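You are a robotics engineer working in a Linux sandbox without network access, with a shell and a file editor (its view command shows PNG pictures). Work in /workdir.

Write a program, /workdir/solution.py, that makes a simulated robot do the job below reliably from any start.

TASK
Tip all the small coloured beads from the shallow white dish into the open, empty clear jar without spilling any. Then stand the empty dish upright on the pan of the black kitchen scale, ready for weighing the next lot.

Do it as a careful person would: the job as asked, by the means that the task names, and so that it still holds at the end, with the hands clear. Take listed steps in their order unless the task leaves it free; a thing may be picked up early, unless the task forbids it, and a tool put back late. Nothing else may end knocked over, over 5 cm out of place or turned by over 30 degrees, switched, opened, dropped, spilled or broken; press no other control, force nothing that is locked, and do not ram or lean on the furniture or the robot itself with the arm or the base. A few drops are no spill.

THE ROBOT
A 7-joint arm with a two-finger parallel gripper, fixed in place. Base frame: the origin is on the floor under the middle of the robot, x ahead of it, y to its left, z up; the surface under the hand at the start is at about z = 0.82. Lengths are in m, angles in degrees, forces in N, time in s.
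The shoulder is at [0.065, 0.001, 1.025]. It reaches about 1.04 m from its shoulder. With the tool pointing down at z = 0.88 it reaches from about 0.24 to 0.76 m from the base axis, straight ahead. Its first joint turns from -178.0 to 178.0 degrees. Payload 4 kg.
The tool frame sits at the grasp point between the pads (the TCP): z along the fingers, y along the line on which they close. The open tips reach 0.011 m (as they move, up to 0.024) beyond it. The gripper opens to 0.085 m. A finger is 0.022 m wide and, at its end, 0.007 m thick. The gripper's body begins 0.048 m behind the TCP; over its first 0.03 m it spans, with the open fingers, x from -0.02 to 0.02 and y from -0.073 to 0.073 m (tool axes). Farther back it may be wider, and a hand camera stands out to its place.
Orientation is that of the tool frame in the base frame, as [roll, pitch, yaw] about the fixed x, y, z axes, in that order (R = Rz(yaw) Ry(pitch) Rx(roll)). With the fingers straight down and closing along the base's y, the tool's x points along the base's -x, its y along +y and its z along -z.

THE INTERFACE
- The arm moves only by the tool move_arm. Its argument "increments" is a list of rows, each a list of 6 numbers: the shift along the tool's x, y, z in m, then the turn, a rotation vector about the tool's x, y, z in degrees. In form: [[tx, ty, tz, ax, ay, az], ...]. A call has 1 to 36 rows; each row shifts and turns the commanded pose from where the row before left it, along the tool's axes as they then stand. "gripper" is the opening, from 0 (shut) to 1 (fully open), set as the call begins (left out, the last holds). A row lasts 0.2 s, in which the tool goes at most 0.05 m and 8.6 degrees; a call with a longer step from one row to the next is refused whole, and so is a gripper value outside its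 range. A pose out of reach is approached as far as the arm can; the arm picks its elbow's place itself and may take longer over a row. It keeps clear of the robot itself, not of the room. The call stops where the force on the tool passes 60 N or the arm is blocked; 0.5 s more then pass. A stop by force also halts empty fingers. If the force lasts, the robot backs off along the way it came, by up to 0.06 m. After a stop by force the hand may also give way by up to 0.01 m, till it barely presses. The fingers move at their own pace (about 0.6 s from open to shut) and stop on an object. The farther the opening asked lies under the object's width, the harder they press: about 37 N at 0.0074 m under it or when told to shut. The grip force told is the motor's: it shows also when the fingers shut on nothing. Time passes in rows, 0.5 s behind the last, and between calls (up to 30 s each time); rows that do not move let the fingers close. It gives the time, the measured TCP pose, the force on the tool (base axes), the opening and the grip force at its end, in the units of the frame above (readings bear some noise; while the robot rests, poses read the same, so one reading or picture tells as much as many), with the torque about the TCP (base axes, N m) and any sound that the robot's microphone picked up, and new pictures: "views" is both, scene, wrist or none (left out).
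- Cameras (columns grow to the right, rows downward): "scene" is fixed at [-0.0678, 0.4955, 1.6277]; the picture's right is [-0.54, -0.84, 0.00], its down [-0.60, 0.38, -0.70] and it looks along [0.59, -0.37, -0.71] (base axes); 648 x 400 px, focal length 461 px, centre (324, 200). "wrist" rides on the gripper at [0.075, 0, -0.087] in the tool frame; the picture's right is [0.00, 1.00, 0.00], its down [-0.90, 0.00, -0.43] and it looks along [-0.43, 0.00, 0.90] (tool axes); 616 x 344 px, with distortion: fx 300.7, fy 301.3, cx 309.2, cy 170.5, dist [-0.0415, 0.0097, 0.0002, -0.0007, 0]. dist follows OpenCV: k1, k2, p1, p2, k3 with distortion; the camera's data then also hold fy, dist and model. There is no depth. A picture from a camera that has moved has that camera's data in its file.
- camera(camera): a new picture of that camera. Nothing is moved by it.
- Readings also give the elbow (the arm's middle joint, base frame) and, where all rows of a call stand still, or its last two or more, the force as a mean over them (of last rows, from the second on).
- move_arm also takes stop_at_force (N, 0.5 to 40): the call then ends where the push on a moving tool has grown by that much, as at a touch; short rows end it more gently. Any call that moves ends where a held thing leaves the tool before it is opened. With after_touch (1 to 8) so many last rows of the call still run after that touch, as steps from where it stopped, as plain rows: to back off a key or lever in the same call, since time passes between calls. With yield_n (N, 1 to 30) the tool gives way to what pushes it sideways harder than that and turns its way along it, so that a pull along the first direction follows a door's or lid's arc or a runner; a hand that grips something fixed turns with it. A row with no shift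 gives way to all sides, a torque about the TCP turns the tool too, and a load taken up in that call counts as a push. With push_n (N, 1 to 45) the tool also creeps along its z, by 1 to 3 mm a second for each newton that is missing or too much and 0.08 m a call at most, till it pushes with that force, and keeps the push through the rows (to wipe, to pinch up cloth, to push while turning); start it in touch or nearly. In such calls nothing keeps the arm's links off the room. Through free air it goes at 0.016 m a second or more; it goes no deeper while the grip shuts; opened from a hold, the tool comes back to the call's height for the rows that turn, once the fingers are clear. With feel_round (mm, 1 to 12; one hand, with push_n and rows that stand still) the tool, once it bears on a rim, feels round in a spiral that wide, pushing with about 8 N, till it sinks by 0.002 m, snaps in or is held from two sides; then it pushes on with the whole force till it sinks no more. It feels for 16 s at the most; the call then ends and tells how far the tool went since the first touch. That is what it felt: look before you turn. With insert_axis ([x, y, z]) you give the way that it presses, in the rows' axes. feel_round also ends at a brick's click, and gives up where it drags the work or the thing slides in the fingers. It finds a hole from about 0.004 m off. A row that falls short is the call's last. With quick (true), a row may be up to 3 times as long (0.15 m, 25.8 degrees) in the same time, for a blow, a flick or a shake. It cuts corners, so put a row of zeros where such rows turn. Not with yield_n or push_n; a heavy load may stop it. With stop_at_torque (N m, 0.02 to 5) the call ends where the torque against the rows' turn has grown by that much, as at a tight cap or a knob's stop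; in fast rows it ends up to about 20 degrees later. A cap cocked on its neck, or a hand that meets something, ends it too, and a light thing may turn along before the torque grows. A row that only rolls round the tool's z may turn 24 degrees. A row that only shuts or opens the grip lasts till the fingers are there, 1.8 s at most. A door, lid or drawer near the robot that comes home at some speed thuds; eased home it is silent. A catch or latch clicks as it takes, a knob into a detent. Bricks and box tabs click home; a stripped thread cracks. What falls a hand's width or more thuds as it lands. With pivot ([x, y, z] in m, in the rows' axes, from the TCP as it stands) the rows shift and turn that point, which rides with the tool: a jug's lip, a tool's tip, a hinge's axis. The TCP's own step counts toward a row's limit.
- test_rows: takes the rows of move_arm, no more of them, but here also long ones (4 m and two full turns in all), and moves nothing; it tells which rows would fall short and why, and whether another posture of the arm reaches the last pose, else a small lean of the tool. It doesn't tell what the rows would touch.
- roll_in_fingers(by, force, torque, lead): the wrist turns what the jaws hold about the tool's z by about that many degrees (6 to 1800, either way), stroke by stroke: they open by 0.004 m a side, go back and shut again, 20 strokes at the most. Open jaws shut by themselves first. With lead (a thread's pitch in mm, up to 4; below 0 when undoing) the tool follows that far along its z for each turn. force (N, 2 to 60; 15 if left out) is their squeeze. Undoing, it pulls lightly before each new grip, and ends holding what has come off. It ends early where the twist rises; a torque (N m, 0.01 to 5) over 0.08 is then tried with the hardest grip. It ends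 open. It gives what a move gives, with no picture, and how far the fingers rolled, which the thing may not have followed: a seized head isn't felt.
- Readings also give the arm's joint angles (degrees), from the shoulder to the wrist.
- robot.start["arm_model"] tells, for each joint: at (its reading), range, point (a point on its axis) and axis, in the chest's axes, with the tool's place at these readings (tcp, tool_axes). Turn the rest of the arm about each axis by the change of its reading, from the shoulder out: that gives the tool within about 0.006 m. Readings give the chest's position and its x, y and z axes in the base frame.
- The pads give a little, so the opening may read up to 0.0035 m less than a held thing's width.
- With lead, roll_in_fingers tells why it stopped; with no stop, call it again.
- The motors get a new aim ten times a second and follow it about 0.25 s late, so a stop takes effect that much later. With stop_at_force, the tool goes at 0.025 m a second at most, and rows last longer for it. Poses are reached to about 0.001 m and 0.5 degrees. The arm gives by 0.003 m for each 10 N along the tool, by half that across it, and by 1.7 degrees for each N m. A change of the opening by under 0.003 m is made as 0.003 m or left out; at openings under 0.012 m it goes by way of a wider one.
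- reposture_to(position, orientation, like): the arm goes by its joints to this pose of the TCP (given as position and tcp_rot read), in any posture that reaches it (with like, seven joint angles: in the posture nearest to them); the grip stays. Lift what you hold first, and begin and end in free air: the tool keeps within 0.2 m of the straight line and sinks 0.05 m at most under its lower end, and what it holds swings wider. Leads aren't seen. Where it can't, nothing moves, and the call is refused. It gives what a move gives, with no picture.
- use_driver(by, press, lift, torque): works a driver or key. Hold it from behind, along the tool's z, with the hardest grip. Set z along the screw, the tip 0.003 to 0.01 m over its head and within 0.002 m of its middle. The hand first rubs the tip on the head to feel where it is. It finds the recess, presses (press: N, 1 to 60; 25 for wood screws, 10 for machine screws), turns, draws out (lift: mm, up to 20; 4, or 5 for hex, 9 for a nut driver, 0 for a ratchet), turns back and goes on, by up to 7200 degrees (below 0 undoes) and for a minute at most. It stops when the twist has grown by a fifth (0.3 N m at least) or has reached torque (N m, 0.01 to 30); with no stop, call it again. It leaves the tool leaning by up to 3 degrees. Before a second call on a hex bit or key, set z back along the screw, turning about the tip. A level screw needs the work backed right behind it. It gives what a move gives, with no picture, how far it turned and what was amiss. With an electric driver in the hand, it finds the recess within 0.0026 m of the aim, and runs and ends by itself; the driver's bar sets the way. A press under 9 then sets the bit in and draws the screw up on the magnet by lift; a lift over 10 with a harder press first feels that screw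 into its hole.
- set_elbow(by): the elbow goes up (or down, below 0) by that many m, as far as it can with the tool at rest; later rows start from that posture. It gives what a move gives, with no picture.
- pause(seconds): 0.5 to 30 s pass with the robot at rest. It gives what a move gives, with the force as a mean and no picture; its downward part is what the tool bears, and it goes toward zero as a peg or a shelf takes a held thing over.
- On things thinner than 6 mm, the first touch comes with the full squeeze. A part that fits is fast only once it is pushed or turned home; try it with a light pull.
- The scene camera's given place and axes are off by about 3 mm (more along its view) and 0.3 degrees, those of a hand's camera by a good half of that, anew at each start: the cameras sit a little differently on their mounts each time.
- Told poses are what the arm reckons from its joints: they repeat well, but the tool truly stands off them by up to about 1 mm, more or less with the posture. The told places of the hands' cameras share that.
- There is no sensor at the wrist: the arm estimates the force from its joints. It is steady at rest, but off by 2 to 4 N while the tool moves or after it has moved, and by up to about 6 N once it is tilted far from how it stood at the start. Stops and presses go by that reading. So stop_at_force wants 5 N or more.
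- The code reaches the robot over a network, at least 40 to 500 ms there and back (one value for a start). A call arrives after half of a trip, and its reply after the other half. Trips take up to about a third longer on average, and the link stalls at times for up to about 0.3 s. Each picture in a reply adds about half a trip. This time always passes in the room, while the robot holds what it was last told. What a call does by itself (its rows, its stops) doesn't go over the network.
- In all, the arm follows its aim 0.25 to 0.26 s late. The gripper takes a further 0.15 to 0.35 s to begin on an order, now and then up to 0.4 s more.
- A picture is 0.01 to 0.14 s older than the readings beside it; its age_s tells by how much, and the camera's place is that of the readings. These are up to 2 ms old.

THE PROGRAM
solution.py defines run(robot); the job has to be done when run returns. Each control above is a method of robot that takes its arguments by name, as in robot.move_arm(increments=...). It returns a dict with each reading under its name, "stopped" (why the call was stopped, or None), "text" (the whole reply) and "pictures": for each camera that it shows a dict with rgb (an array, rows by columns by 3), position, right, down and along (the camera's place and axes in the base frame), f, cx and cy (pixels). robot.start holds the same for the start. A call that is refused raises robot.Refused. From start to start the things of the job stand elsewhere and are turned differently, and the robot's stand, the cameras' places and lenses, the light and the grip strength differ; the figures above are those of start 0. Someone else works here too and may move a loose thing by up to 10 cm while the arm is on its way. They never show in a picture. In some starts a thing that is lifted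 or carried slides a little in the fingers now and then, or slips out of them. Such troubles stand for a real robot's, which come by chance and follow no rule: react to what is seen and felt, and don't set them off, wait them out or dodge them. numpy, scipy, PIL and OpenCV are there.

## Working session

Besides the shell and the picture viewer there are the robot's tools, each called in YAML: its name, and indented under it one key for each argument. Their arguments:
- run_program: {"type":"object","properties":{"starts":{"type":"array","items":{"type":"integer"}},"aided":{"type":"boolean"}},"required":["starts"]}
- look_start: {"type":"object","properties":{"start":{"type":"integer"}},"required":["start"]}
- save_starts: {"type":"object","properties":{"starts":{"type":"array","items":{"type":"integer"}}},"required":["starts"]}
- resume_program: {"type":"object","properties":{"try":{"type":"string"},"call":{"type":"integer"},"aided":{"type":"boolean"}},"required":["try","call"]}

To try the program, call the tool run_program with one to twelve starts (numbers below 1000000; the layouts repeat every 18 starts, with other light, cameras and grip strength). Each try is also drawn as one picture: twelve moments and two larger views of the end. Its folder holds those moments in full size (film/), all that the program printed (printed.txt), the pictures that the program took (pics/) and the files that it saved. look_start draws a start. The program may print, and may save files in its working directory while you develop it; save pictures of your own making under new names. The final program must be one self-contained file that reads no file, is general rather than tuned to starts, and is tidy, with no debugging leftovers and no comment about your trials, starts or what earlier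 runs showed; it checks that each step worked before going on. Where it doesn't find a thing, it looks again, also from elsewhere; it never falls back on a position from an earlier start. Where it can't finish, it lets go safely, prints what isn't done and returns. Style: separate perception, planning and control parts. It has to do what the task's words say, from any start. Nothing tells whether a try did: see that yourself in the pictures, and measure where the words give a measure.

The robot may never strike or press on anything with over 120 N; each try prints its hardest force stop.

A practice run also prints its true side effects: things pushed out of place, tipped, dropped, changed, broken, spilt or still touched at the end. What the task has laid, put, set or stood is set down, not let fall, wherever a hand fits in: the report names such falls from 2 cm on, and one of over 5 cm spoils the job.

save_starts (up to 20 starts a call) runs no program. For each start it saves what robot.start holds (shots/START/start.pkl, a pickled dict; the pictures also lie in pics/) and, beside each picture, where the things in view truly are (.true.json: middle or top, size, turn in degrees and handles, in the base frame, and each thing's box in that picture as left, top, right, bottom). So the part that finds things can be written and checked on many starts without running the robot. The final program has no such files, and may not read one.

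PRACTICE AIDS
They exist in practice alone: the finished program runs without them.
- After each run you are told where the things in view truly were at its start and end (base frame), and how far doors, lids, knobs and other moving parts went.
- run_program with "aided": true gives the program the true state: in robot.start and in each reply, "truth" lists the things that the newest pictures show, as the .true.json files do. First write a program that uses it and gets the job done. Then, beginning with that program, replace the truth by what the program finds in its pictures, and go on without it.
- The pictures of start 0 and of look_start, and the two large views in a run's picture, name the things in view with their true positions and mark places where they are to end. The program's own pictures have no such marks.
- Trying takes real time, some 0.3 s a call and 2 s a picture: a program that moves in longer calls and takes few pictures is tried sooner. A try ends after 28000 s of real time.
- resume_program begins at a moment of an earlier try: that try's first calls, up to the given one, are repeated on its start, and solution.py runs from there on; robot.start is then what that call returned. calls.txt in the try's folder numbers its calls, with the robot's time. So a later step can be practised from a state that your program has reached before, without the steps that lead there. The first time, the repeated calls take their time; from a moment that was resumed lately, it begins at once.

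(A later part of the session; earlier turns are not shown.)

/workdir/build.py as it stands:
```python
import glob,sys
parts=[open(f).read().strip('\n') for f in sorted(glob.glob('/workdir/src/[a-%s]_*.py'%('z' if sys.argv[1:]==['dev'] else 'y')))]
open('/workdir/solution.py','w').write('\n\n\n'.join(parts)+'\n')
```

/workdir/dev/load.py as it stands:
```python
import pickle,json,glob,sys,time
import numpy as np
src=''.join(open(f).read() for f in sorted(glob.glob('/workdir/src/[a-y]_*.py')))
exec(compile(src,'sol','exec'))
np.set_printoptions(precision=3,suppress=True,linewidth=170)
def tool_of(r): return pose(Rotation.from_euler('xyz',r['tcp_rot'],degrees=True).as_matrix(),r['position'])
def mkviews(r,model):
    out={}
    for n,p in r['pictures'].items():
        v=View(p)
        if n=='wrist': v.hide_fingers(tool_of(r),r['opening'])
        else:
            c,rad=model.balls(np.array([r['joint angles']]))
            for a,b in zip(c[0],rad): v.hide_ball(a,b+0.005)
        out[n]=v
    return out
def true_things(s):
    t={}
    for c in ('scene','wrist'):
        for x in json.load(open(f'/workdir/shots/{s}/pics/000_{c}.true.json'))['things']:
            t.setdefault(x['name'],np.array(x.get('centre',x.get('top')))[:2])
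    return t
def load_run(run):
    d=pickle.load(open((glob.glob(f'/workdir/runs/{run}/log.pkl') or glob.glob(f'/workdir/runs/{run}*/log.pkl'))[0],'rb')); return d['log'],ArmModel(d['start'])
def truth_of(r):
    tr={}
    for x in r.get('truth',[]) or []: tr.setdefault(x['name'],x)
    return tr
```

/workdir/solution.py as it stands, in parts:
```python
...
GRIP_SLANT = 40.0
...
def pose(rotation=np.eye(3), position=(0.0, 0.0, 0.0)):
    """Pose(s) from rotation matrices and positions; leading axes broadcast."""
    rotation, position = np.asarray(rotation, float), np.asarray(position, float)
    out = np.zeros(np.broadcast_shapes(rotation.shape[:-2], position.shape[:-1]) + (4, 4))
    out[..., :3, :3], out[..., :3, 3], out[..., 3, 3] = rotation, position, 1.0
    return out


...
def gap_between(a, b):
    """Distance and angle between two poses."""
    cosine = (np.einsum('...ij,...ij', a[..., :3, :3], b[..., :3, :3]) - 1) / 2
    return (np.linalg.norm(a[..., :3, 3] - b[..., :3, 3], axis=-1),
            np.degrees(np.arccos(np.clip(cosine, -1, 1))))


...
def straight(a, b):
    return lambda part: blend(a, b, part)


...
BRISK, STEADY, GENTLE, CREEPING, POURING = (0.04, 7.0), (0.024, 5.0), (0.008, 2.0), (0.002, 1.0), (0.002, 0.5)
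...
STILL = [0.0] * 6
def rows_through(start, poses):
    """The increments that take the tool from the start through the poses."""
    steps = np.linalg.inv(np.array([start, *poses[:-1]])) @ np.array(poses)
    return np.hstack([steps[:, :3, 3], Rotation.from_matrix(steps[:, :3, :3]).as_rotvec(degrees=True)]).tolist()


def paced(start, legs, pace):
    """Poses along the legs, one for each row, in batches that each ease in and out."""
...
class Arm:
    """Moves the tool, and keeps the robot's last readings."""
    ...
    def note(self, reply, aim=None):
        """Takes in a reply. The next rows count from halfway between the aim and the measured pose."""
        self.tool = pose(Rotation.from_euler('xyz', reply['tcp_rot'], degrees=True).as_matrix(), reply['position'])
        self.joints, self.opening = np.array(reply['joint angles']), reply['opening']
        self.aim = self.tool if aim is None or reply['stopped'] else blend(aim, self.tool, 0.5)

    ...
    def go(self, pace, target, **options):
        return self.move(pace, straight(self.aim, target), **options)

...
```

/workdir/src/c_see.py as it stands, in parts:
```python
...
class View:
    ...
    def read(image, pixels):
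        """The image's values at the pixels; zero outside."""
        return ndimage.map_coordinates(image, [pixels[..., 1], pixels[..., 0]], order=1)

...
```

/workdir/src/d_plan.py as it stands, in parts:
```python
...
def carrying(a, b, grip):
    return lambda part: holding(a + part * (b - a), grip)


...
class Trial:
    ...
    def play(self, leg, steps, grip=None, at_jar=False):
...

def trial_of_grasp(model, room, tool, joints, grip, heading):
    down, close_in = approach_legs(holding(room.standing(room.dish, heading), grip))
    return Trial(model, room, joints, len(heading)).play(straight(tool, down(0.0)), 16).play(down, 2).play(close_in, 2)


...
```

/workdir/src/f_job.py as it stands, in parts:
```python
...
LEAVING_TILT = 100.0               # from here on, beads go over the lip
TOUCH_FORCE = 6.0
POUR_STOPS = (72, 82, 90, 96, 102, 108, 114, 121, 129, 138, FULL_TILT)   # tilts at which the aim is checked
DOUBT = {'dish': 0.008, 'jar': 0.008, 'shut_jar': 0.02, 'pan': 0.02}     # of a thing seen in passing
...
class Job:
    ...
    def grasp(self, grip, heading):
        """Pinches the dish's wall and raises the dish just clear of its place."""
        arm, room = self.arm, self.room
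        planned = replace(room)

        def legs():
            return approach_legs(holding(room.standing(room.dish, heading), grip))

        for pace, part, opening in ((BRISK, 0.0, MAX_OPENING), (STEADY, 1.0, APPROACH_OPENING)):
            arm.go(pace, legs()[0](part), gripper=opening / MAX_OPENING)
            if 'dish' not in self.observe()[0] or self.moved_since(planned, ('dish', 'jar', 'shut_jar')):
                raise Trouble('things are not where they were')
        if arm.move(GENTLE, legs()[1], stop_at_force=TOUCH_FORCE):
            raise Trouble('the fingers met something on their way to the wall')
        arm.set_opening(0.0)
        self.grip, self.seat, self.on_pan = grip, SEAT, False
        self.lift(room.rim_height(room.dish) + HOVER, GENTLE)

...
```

```bash
cd /workdir && python dev/check.py 023 2>&1 | grep -v Warn
```

```text
023_start360000 28 pictures | Trouble: the fingers met something on their way to the wall. ALL DONE 
023_start360041 24 pictures | ALL DONE 
023_start360082 29 pictures | ALL DONE 
023_start360123 24 pictures | ALL DONE 
023_start360164 29 pictures | ALL DONE 
023_start360205 24 pictures | ALL DONE 
023_start360246 24 pictures | ALL DONE 
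023_start360287 34 pictures | ALL DONE 
023_start360328 24 pictures | ALL DONE 
```

View /workdir/m.png

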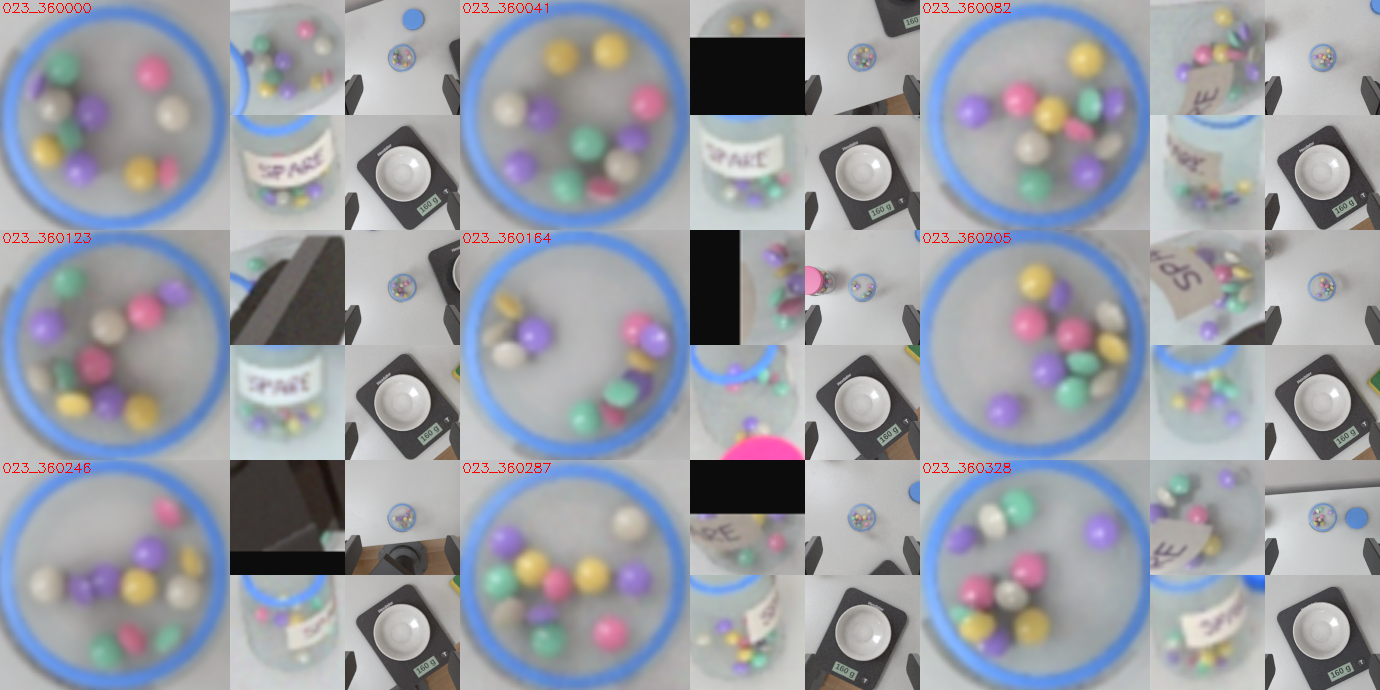

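```bash
cd /workdir && head -30 runs/023_start360000/calls.txt | tr '\n' ';'; ls runs/023_start360000/pics | grep png | head -24 | tr '\n' ' '; python - <<'E'
import cv2,glob,numpy as np
W=sorted(glob.glob('/workdir/runs/023_start360000/pics/*_wrist.png'))[2:9]
W=[W[i] for i in (0,1,2,3,5,6)]
ims=[cv2.resize(cv2.imread(f),(500,279)) for f in W]
for im,f in zip(ims,W): cv2.putText(im,f.split('/')[-1],(4,16),0,0.5,(0,0,255),1)
cv2.imwrite('/workdir/m.png',np.vstack([np.hstack(ims[:3]),np.hstack(ims[3:])]))
E
```

```text
1 10.1 s reposture_to;2 10.9 s move_arm;3 13.3 s test_rows;4 15.6 s move_arm;5 16.4 s move_arm;6 22.9 s test_rows;7 24.9 s move_arm;8 25.7 s move_arm;9 28.1 s move_arm;10 28.9 s move_arm;11 31.9 s move_arm;12 34.0 s move_arm;13 35.8 s move_arm;14 38.2 s move_arm;15 41.1 s reposture_to;16 41.9 s move_arm;17 44.2 s test_rows;18 46.4 s move_arm;19 47.2 s move_arm;20 54.5 s test_rows;21 56.6 s move_arm;22 57.3 s move_arm;23 59.9 s move_arm;24 60.6 s move_arm;25 64.0 s move_arm;26 65.5 s move_arm;27 66.9 s move_arm;28 67.6 s move_arm;29 70.1 s move_arm;30 70.8 s move_arm;000_scene.png 000_wrist.png 003_scene.png 003_wrist.png 006_scene.png 006_wrist.png 010_scene.png 010_wrist.png 012_scene.png 012_wrist.png 020_scene.png 020_wrist.png 023_scene.png 023_wrist.png 027_scene.png 027_wrist.png 029_scene.png 029_wrist.png 034_wrist.png 036_wrist.png 040_scene.png 040_wrist.png 042_scene.png 042_wrist.png 
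```

View /workdir/m.png

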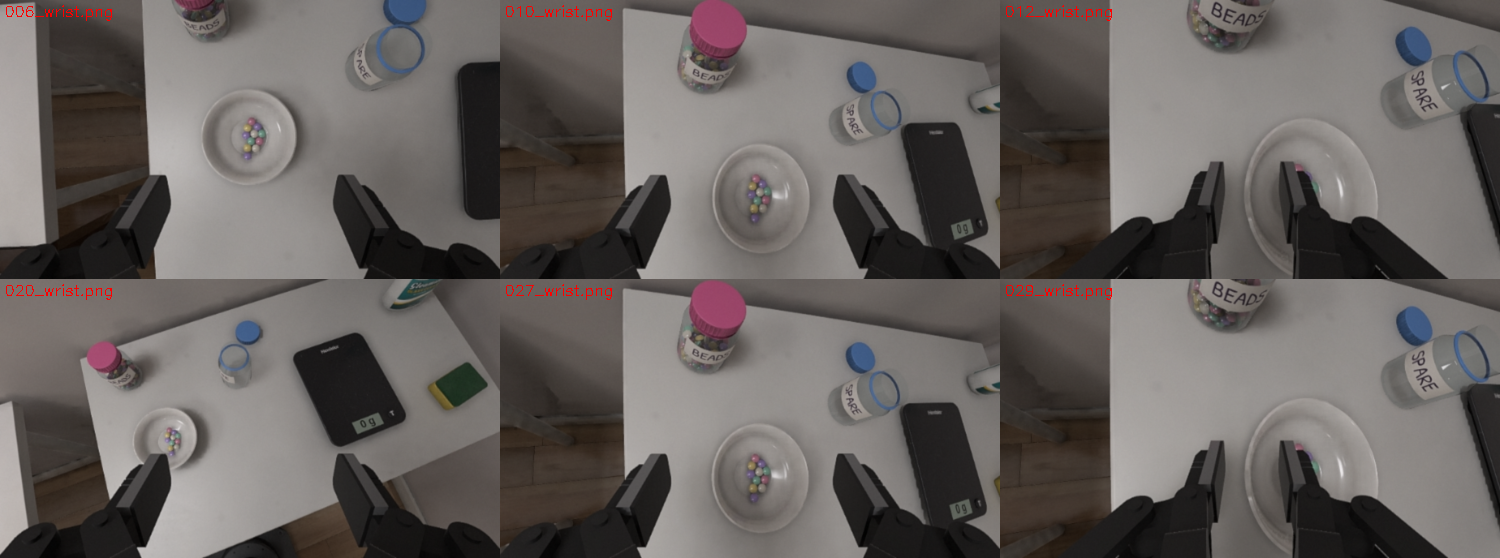

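```bash
cd /workdir && cp solution.py dev/final_v1.py && cat > dev/probe.py <<'E'


def run(robot):
    arm = Arm.__new__(Arm); arm.robot = robot; arm.note(robot.start)
    print('start', robot.start['position'], robot.start['contact_force'], robot.start['opening'])
    slant = np.radians(GRIP_SLANT); d = -np.array([np.sin(slant), 0, -np.cos(slant)])
    top = arm.aim
    for k in range(3):
        goal = top @ pose(position=0.05 * d)
        for poses in paced(arm.aim, [straight(arm.aim, goal)], GENTLE):
            r = robot.move_arm(increments=rows_through(arm.aim, poses), stop_at_force=6.0); arm.note(r, poses[-1])
        print(k, r['stopped'], 'left %.1f' % (1000 * gap_between(arm.tool, goal)[0]), r['contact_force'], r['ft_torque'])
        r = robot.pause(seconds=1); print('  rest', r['contact_force'])
        if k == 2:
            for j in range(5):
                r = robot.move_arm(increments=[[*(0.002 * d), 0, 0, 0], STILL, STILL], stop_at_force=10.0); arm.note(r)
                print('   deeper', r['stopped'] and 'STOP', r['position'], r['contact_force'])
        arm.go(GENTLE, top)
E
cat dev/final_v1.py dev/probe.py > solution.py; grep -h "grasp\|call .* move " runs/0[12]*/trace.txt | grep "call " | head
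```

```text
(no output)
```

resume_program:
  try: "023_start360000"
  call: 10
  aided: true

```text
start 360000: the program ran to its end; ended at 55 s after 14 calls; force stops 0; side effects: none; picture: runs/024_start360000/film.png
truly, at the start (base frame, m): sorting dish middle [0.371, 0.343, 0.841], turned 115.0 degrees; bead jar middle [0.555, 0.284, 0.869], turned -128.0 degrees; kitchen scale pan top [0.637, 0.072, 0.838], turned -45.0 degrees; jar lid middle [0.454, 0.497, 0.914], turned -45.0 degrees; kitchen scale middle [0.624, 0.059, 0.829], turned -45.0 degrees
truly, at the end (base frame, m): sorting dish middle [0.371, 0.343, 0.841], turned 115.0 degrees; bead jar middle [0.555, 0.284, 0.869], turned -128.0 degrees; kitchen scale pan top [0.637, 0.072, 0.838], turned -45.0 degrees; jar lid middle [0.454, 0.497, 0.914], turned -45.0 degrees; bead jar middle [0.454, 0.497, 0.869], turned -45.0 degrees; jar lid middle [0.657, 0.304, 0.827], turned -45.0 degrees
start [0.3219, 0.397, 0.9063] [-4.6, 2.3, -1.1] 0.0305
0 stopped in row 9: the force on the tool changed by as much as was asked; the commanded pose now lies on the row's line, as far along as the tool got left 5.6 [-4.2, 1.5, 1.7] [-0.19, -0.33, -0.04]
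  rest [-4.3, 1.5, 1.6]
1 None left 0.8 [-2.8, 3.5, 2.5] [-0.44, -0.08, -0.13]
  rest [-2.8, 3.5, 2.6]
2 None left 0.6 [-3.7, 1.1, 1.2] [-0.21, -0.38, 0.09]
  rest [-3.5, 0.9, 0.8]
   deeper None [0.334, 0.3817, 0.8578] [-3.9, 0.1, 1.7]
   deeper None [0.3338, 0.3816, 0.8558] [-4.2, 0.4, 1.7]
   deeper None [0.3346, 0.3807, 0.8536] [-4.0, -0.6, 0.3]
   deeper None [0.3352, 0.3801, 0.8524] [-3.6, -1.0, 0.5]
   deeper None [0.3352, 0.3801, 0.8505] [-3.7, 0.8, 0.2]
```

```bash
cd /workdir && python - <<'E'
import re
def sub(f,a,b):
    s=open(f).read(); assert s.count(a)==1,(f,a,s.count(a)); open(f,'w').write(s.replace(a,b))
sub('src/f_job.py','TOUCH_FORCE = 6.0\n','TOUCH_FORCE = 6.0                  # that tells that the dish stands\nBUMP_FORCE = 10.0                  # that tells that the fingers have met something\n')
sub('src/f_job.py','legs()[1], stop_at_force=TOUCH_FORCE','legs()[1], stop_at_force=BUMP_FORCE')
s=open('src/c_see.py').read(); open('src/c_see.py','w').write(re.sub(r'\btrial\b','guess',s))
s=open('src/d_plan.py').read()
s=s.replace('trial_of_grasp','preview_grasp'); s=re.sub(r'\bTrial\b','Preview',s); s=re.sub(r'\btrial\b','preview',s)
open('src/d_plan.py','w').write(s)
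sub('src/d_plan.py','''    return Preview(model, room, joints, len(heading)).play(straight(tool, down(0.0)), 16).play(down, 2).play(close_in, 2)
''','''    preview = Preview(model, room, joints, len(heading))
    return preview.play(straight(tool, down(0.0)), 16).play(down, 2).play(close_in, 2)
''')
E
python build.py; awk 'length>120{print FNR": "length": "$0}' solution.py; grep -n -i "trial\|debug\|TODO\|start [0-9]" solution.py; diff dev/final_v1.py solution.py | grep '^>' 
```

```text
836: 121:         preview = preview_grasp(model, room, tool, joints, grip, heading).play(carrying(standing, lifted, grip), 3, grip)
>         def misses(guess):
>             return np.sum((view.project(guess[:3] + out * guess[3]) - pixels) * normals, 1)
>         values = least_squares(lambda guess: np.r_[weight * misses(guess), (guess - start) / spread],
> class Preview:
>     preview = Preview(model, room, joints, len(goal)).play(straight(tool, goal), 14)
>     return preview.options(goal, (90 - steep) / 60 + np.abs(swing) / 150)
> def preview_grasp(model, room, tool, joints, grip, heading):
>     preview = Preview(model, room, joints, len(heading))
>     return preview.play(straight(tool, down(0.0)), 16).play(down, 2).play(close_in, 2)
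>         preview = preview_grasp(model, room, tool, joints, grip, heading).play(carrying(standing, lifted, grip), 3, grip)
>             options += preview.options([(grip, h, None) for h in heading])
>         for option in preview.options(range(len(heading)), least)[:12]:
>         preview = preview_grasp(model, room, tool, joints, grip, heading).play(carrying(before, after, grip), 10)
>         options += preview.let_go(holding(after, grip)).options(
>     preview = Preview(model, room, joints, len(heading))
>     preview.play(tilt, 5, grip).play(turn, 20, grip).play(final_approach(room.jar, heading, grip), 5, grip)
>     preview.play(tipping(room.jar, heading, READY_TILT, FULL_TILT, grip), 16, grip, at_jar=True)
>     return preview.options(list(zip(grip, start, heading)), cost)
>     preview = Preview(model, room, joints, len(heading))
>     preview.play(carrying(start, over, grip), 20, grip).play(carrying(over, down, grip), 3, grip)
>     return preview.let_go(holding(down, grip)).options(heading)
> TOUCH_FORCE = 6.0                  # that tells that the dish stands
> BUMP_FORCE = 10.0                  # that tells that the fingers have met something
>         if arm.move(GENTLE, legs()[1], stop_at_force=BUMP_FORCE):
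```

```bash
cd /workdir && python - <<'E'
def sub(f,a,b):
    s=open(f).read(); assert s.count(a)==1,(f,a,s.count(a)); open(f,'w').write(s.replace(a,b))
sub('src/d_plan.py','''        preview = preview_grasp(model, room, tool, joints, grip, heading).play(carrying(standing, lifted, grip), 3, grip)
''','''        preview = preview_grasp(model, room, tool, joints, grip, heading)
        preview.play(carrying(standing, lifted, grip), 3, grip)
''')
sub('src/f_job.py','# that tells that the dish stands','# at which the lowered dish stands')
sub('src/f_job.py','# that tells that the fingers have met something','# at which the fingers have met something')
E
python build.py; awk 'length>120{print FNR": "length": "$0}' solution.py; python -c "import solution" && rm -rf __pycache__; cp solution.py dev/final_v2.py; python -c "print([(s,s%18) for s in range(540007,540007+18*977,977)])"
```

```text
[(540007, 7), (540984, 12), (541961, 17), (542938, 4), (543915, 9), (544892, 14), (545869, 1), (546846, 6), (547823, 11), (548800, 16), (549777, 3), (550754, 8), (551731, 13), (552708, 0), (553685, 5), (554662, 10), (555639, 15), (556616, 2)]
```

run_program:
  starts: [543915,544892,545869,546846,547823,548800,549777,550754,551731]

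```text
start 543915: the program ran to its end; ended at 190 s after 81 calls; force stops 0; side effects: none; picture: runs/025_start543915/film.png
truly, at the start (base frame, m): sorting dish middle [0.365, 0.371, 0.841], turned -8.0 degrees; bead jar middle [0.598, 0.301, 0.869], turned -45.0 degrees; kitchen scale pan top [0.53, 0.175, 0.838], turned -45.0 degrees; kitchen scale middle [0.517, 0.162, 0.829], turned -45.0 degrees; kitchen scale tare button middle [0.495, 0.062, 0.839], slid to -0.0 (shut 0.0, open 0.002)
truly, at the end (base frame, m): sorting dish middle [0.53, 0.174, 0.859], turned 48.0 degrees; bead jar middle [0.598, 0.301, 0.869], turned -45.0 degrees; kitchen scale pan top [0.53, 0.175, 0.838], turned -45.0 degrees; jar lid middle [0.622, 0.41, 0.827], turned -45.0 degrees; kitchen scale middle [0.517, 0.162, 0.829], turned -45.0 degrees; kitchen scale tare button middle [0.495, 0.062, 0.839], slid to -0.0 (shut 0.0, open 0.002); spray bottle trigger middle [0.837, 0.139, 1.045], turned to -0.0 degrees (shut 0.0, open 20.0); spray bottle middle [0.863, 0.113, 0.955], turned -45.0 degrees; sponge middle [0.686, -0.049, 0.836]
truly, parts that move: kitchen scale tare button slides from 0 (shut) to 2 (open) mm: -0 at the start, -0 to -0 on the way, -0 at the end; top craft chest drawer slides from 0 (shut) to 373 (open) mm: 0 at the start, 0 to 0 on the way, 0 at the end; spray bottle trigger turns from 0 (shut) to 20 (open) degrees: -0 at the start, -0 to -0 on the way, -0 at the end
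Done: emptying the dish into the jar.
Done: standing the dish on the pan.
Done: making sure that no bead lies beside the jar.

start 544892: the program ran to its end; ended at 153 s after 61 calls; force stops 0; side effects: none; picture: runs/025_start544892/film.png
truly, at the start (base frame, m): sorting dish middle [0.546, 0.429, 0.841], turned 124.0 degrees; bead jar middle [0.45, 0.362, 0.869], turned -42.0 degrees; kitchen scale pan top [0.642, 0.133, 0.838], turned -45.0 degrees; jar lid middle [0.46, 0.559, 0.914], turned -45.0 degrees
truly, at the end (base frame, m): sorting dish middle [0.642, 0.136, 0.859], turned -10.0 degrees; bead jar middle [0.45, 0.362, 0.869], turned -42.0 degrees; kitchen scale pan top [0.642, 0.133, 0.838], turned -45.0 degrees; jar lid middle [0.46, 0.559, 0.914], turned -45.0 degrees; bead jar middle [0.46, 0.559, 0.869], turned -45.0 degrees; kitchen scale middle [0.629, 0.12, 0.829], turned -45.0 degrees; jar lid middle [0.728, 0.375, 0.827], turned -45.0 degrees; top craft chest drawer middle [0.602, 0.178, 0.696], slid to 0.0 (shut 0.0, open 0.373); kitchen scale tare button middle [0.607, 0.021, 0.839], slid to -0.0 (shut 0.0, open 0.002)
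truly, parts that move: top craft chest drawer slides from 0 (shut) to 373 (open) mm: 0 at the start, 0 to 0 on the way, 0 at the end; kitchen scale tare button slides from 0 (shut) to 2 (open) mm: -0 at the start, -0 to -0 on the way, -0 at the end; spray bottle trigger turns from 0 (shut) to 20 (open) degrees: -0 at the start, -0 to -0 on the way, -0 at the end; second craft chest drawer slides from 0 (shut) to 373 (open) mm: 0 at the start, 0 to 0 on the way, 0 at the end
Done: emptying the dish into the jar.
Done: standing the dish on the pan.
Done: making sure that no bead lies beside the jar.

start 545869: the program ran to its end; ended at 156 s after 61 calls; force stops 0; side effects: none; picture: runs/025_start545869/film.png
truly, at the start (base frame, m): sorting dish middle [0.364, 0.475, 0.841], turned 39.0 degrees; bead jar middle [0.35, 0.267, 0.869], turned 179.0 degrees; kitchen scale pan top [0.642, 0.147, 0.838], turned -45.0 degrees; jar lid middle [0.459, 0.573, 0.914], turned -45.0 degrees
truly, at the end (base frame, m): sorting dish middle [0.643, 0.15, 0.859], turned 20.0 degrees; bead jar middle [0.35, 0.267, 0.869], turned 179.0 degrees; kitchen scale pan top [0.642, 0.147, 0.838], turned -45.0 degrees; jar lid middle [0.622, 0.34, 0.827], turned -45.0 degrees; jar lid middle [0.459, 0.573, 0.914], turned -45.0 degrees; kitchen scale middle [0.629, 0.135, 0.829], turned -45.0 degrees; top craft chest drawer middle [0.496, 0.143, 0.696], slid to 0.0 (shut 0.0, open 0.373); bead jar middle [0.459, 0.573, 0.869], turned -45.0 degrees; kitchen scale tare button middle [0.607, 0.035, 0.839], slid to -0.0 (shut 0.0, open 0.002)
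truly, parts that move: top craft chest drawer slides from 0 (shut) to 373 (open) mm: 0 at the start, 0 to 0 on the way, 0 at the end; kitchen scale tare button slides from 0 (shut) to 2 (open) mm: -0 at the start, -0 to -0 on the way, -0 at the end; spray bottle trigger turns from 0 (shut) to 20 (open) degrees: -0 at the start, -0 to -0 on the way, -0 at the end; second craft chest drawer slides from 0 (shut) to 373 (open) mm: 0 at the start, 0 to 0 on the way, 0 at the end
Done: emptying the dish into the jar.
Done: standing the dish on the pan.
Done: making sure that no bead lies beside the jar.

start 546846: the program ran to its end; ended at 160 s after 61 calls; force stops 0; side effects: none; picture: runs/025_start546846/film.png
truly, at the start (base frame, m): sorting dish middle [0.346, 0.293, 0.841], turned 61.0 degrees; bead jar middle [0.523, 0.426, 0.869], turned 35.0 degrees; kitchen scale pan top [0.663, 0.169, 0.838], turned -45.0 degrees; kitchen scale tare button middle [0.629, 0.056, 0.839], slid to -0.0 (shut 0.0, open 0.002)
truly, at the end (base frame, m): sorting dish middle [0.665, 0.168, 0.859], turned 21.0 degrees; bead jar middle [0.523, 0.426, 0.869], turned 35.0 degrees; kitchen scale pan top [0.663, 0.169, 0.838], turned -45.0 degrees; jar lid middle [0.481, 0.594, 0.914], turned -45.0 degrees; jar lid middle [0.657, 0.375, 0.827], turned -45.0 degrees; bead jar middle [0.481, 0.594, 0.869], turned -45.0 degrees; kitchen scale middle [0.65, 0.156, 0.829], turned -45.0 degrees; kitchen scale tare button middle [0.629, 0.056, 0.839], slid to -0.0 (shut 0.0, open 0.002)
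truly, parts that move: kitchen scale tare button slides from 0 (shut) to 2 (open) mm: -0 at the start, -0 to -0 on the way, -0 at the end; top craft chest drawer slides from 0 (shut) to 373 (open) mm: 0 at the start, 0 to 0 on the way, 0 at the end; spray bottle trigger turns from 0 (shut) to 20 (open) degrees: -0 at the start, -0 to -0 on the way, -0 at the end
Done: emptying the dish into the jar.
Done: standing the dish on the pan.
Done: making sure that no bead lies beside the jar.

start 547823: the program ran to its end; ended at 145 s after 61 calls; force stops 0; side effects: none; picture: runs/025_start547823/film.png
truly, at the start (base frame, m): sorting dish middle [0.467, 0.015, 0.841], turned -9.0 degrees; bead jar middle [0.621, -0.061, 0.869], turned -179.0 degrees; kitchen scale pan top [0.448, -0.365, 0.838], turned -90.0 degrees; kitchen scale middle [0.43, -0.365, 0.829], turned -90.0 degrees; spray bottle trigger middle [0.64, -0.493, 1.045], turned to -0.0 degrees (shut 0.0, open 20.0); kitchen scale tare button middle [0.344, -0.42, 0.839], slid to -0.0 (shut 0.0, open 0.002); sponge middle [0.4, -0.52, 0.836]
truly, at the end (base frame, m): sorting dish middle [0.448, -0.367, 0.859], turned -47.0 degrees; bead jar middle [0.621, -0.061, 0.869], turned -179.0 degrees; kitchen scale pan top [0.448, -0.365, 0.838], turned -90.0 degrees; jar lid middle [0.62, 0.065, 0.914], turned -90.0 degrees; bead jar middle [0.62, 0.065, 0.869], turned -90.0 degrees; jar lid middle [0.68, -0.15, 0.827], turned -90.0 degrees; kitchen scale middle [0.43, -0.365, 0.829], turned -90.0 degrees; spray bottle trigger middle [0.64, -0.493, 1.045], turned to -0.0 degrees (shut 0.0, open 20.0)
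truly, parts that move: spray bottle trigger turns from 0 (shut) to 20 (open) degrees: -0 at the start, -0 to -0 on the way, -0 at the end; kitchen scale tare button slides from 0 (shut) to 2 (open) mm: -0 at the start, -0 to -0 on the way, -0 at the end
Done: emptying the dish into the jar.
Done: standing the dish on the pan.
Done: making sure that no bead lies beside the jar.

start 548800: the program ran to its end; ended at 222 s after 81 calls; force stops 0; side effects: none; picture: runs/025_start548800/film.png
truly, at the start (base frame, m): sorting dish middle [0.405, 0.496, 0.841], turned -4.0 degrees; bead jar middle [0.41, 0.231, 0.869], turned -118.0 degrees; kitchen scale pan top [0.677, 0.183, 0.838], turned -45.0 degrees; kitchen scale tare button middle [0.643, 0.07, 0.839], slid to -0.0 (shut 0.0, open 0.002)
truly, at the end (base frame, m): sorting dish middle [0.677, 0.18, 0.859], turned 24.0 degrees; bead jar middle [0.41, 0.231, 0.869], turned -118.0 degrees; kitchen scale pan top [0.677, 0.183, 0.838], turned -45.0 degrees; kitchen scale middle [0.665, 0.17, 0.829], turned -45.0 degrees; kitchen scale tare button middle [0.643, 0.07, 0.839], slid to -0.0 (shut 0.0, open 0.002); top craft chest drawer middle [0.531, 0.178, 0.696], slid to 0.0 (shut 0.0, open 0.373); jar lid middle [0.657, 0.375, 0.827], turned -45.0 degrees; jar lid middle [0.495, 0.608, 0.914], turned -45.0 degrees; bead jar middle [0.495, 0.608, 0.869], turned -45.0 degrees
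truly, parts that move: kitchen scale tare button slides from 0 (shut) to 2 (open) mm: -0 at the start, -0 to -0 on the way, -0 at the end; top craft chest drawer slides from 0 (shut) to 373 (open) mm: 0 at the start, 0 to 0 on the way, 0 at the end; second craft chest drawer slides from 0 (shut) to 373 (open) mm: 0 at the start, 0 to 0 on the way, 0 at the end; spray bottle trigger turns from 0 (shut) to 20 (open) degrees: -0 at the start, -0 to -0 on the way, -0 at the end
Done: emptying the dish into the jar.
Done: standing the dish on the pan.
Done: making sure that no bead lies beside the jar.

start 549777: the program ran to its end; ended at 178 s after 61 calls; force stops 0; side effects: none; picture: runs/025_start549777/film.png
truly, at the start (base frame, m): sorting dish middle [0.318, 0.255, 0.841], turned 144.0 degrees; bead jar middle [0.428, 0.339, 0.869], turned -35.0 degrees; kitchen scale pan top [0.645, 0.15, 0.838], turned -45.0 degrees; jar lid middle [0.462, 0.576, 0.914], turned -45.0 degrees
truly, at the end (base frame, m): sorting dish middle [0.646, 0.147, 0.859], turned 75.0 degrees; bead jar middle [0.428, 0.339, 0.869], turned -35.0 degrees; kitchen scale pan top [0.645, 0.15, 0.838], turned -45.0 degrees; jar lid middle [0.462, 0.576, 0.914], turned -45.0 degrees; bead jar middle [0.462, 0.576, 0.869], turned -45.0 degrees; jar lid middle [0.657, 0.375, 0.827], turned -45.0 degrees; kitchen scale middle [0.632, 0.137, 0.829], turned -45.0 degrees; top craft chest drawer middle [0.531, 0.178, 0.696], slid to 0.0 (shut 0.0, open 0.373); kitchen scale tare button middle [0.61, 0.038, 0.839], slid to -0.0 (shut 0.0, open 0.002)
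truly, parts that move: kitchen scale tare button slides from 0 (shut) to 2 (open) mm: -0 at the start, -0 to -0 on the way, -0 at the end; top craft chest drawer slides from 0 (shut) to 373 (open) mm: 0 at the start, 0 to 0 on the way, 0 at the end; second craft chest drawer slides from 0 (shut) to 373 (open) mm: 0 at the start, 0 to 0 on the way, 0 at the end; spray bottle trigger turns from 0 (shut) to 20 (open) degrees: -0 at the start, -0 to -0 on the way, -0 at the end
Done: emptying the dish into the jar.
Done: standing the dish on the pan.
Done: making sure that no bead lies beside the jar.

start 550754: the program ran to its end; ended at 238 s after 102 calls; force stops 0; side effects: none; picture: runs/025_start550754/film.png
truly, at the start (base frame, m): sorting dish middle [0.323, 0.452, 0.841], turned -13.0 degrees; bead jar middle [0.553, 0.434, 0.869], turned -103.0 degrees; kitchen scale pan top [0.67, 0.175, 0.838], turned -45.0 degrees; kitchen scale tare button middle [0.635, 0.062, 0.839], slid to -0.0 (shut 0.0, open 0.002)
truly, at the end (base frame, m): sorting dish middle [0.661, 0.177, 0.859], turned 129.0 degrees; bead jar middle [0.553, 0.434, 0.869], turned -103.0 degrees; kitchen scale pan top [0.67, 0.175, 0.838], turned -45.0 degrees; jar lid middle [0.487, 0.601, 0.914], turned -45.0 degrees; jar lid middle [0.657, 0.375, 0.827], turned -45.0 degrees; bead jar middle [0.487, 0.601, 0.869], turned -45.0 degrees; kitchen scale middle [0.657, 0.162, 0.829], turned -45.0 degrees; top craft chest drawer middle [0.531, 0.178, 0.696], slid to 0.0 (shut 0.0, open 0.373)
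truly, parts that move: kitchen scale tare button slides from 0 (shut) to 2 (open) mm: -0 at the start, -0 to -0 on the way, -0 at the end; top craft chest drawer slides from 0 (shut) to 373 (open) mm: 0 at the start, 0 to 0 on the way, 0 at the end; spray bottle trigger turns from 0 (shut) to 20 (open) degrees: -0 at the start, -0 to -0 on the way, -0 at the end
Done: emptying the dish into the jar.
Done: standing the dish on the pan.
Done: making sure that no bead lies beside the jar.

start 551731: the program ran to its end; ended at 155 s after 61 calls; force stops 0; side effects: none; picture: runs/025_start551731/film.png
truly, at the start (base frame, m): sorting dish middle [0.271, 0.346, 0.841], turned 69.0 degrees; bead jar middle [0.31, 0.194, 0.869], turned 124.0 degrees; kitchen scale pan top [0.566, 0.071, 0.838], turned -45.0 degrees; jar lid middle [0.384, 0.497, 0.914], turned -45.0 degrees; bead jar middle [0.384, 0.497, 0.869], turned -45.0 degrees
truly, at the end (base frame, m): sorting dish middle [0.565, 0.07, 0.859], turned 13.0 degrees; bead jar middle [0.31, 0.194, 0.869], turned 124.0 degrees; kitchen scale pan top [0.566, 0.071, 0.838], turned -45.0 degrees; jar lid middle [0.384, 0.497, 0.914], turned -45.0 degrees; bead jar middle [0.384, 0.497, 0.869], turned -45.0 degrees; kitchen scale middle [0.554, 0.059, 0.829], turned -45.0 degrees; kitchen scale tare button middle [0.532, -0.041, 0.839], slid to -0.0 (shut 0.0, open 0.002); top craft chest drawer middle [0.532, 0.178, 0.696], slid to 0.0 (shut 0.0, open 0.373)
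truly, parts that move: top craft chest drawer slides from 0 (shut) to 373 (open) mm: 0 at the start, 0 to 0 on the way, 0 at the end; kitchen scale tare button slides from 0 (shut) to 2 (open) mm: -0 at the start, -0 to -0 on the way, -0 at the end; spray bottle trigger turns from 0 (shut) to 20 (open) degrees: -0 at the start, -0 to -0 on the way, -0 at the end; second craft chest drawer slides from 0 (shut) to 373 (open) mm: 0 at the start, 0 to 0 on the way, 0 at the end
Done: emptying the dish into the jar.
Done: standing the dish on the pan.
Done: making sure that no bead lies beside the jar.
```

```bash
cd /workdir && python dev/check.py 025 2>&1 | grep -v Warn
```

```text
025_start543915 29 pictures | ALL DONE 
025_start544892 24 pictures | ALL DONE 
025_start545869 24 pictures | ALL DONE 
025_start546846 24 pictures | ALL DONE 
025_start547823 24 pictures | ALL DONE 
025_start548800 29 pictures | ALL DONE 
025_start549777 24 pictures | ALL DONE 
025_start550754 34 pictures | ALL DONE 
025_start551731 24 pictures | ALL DONE 
```

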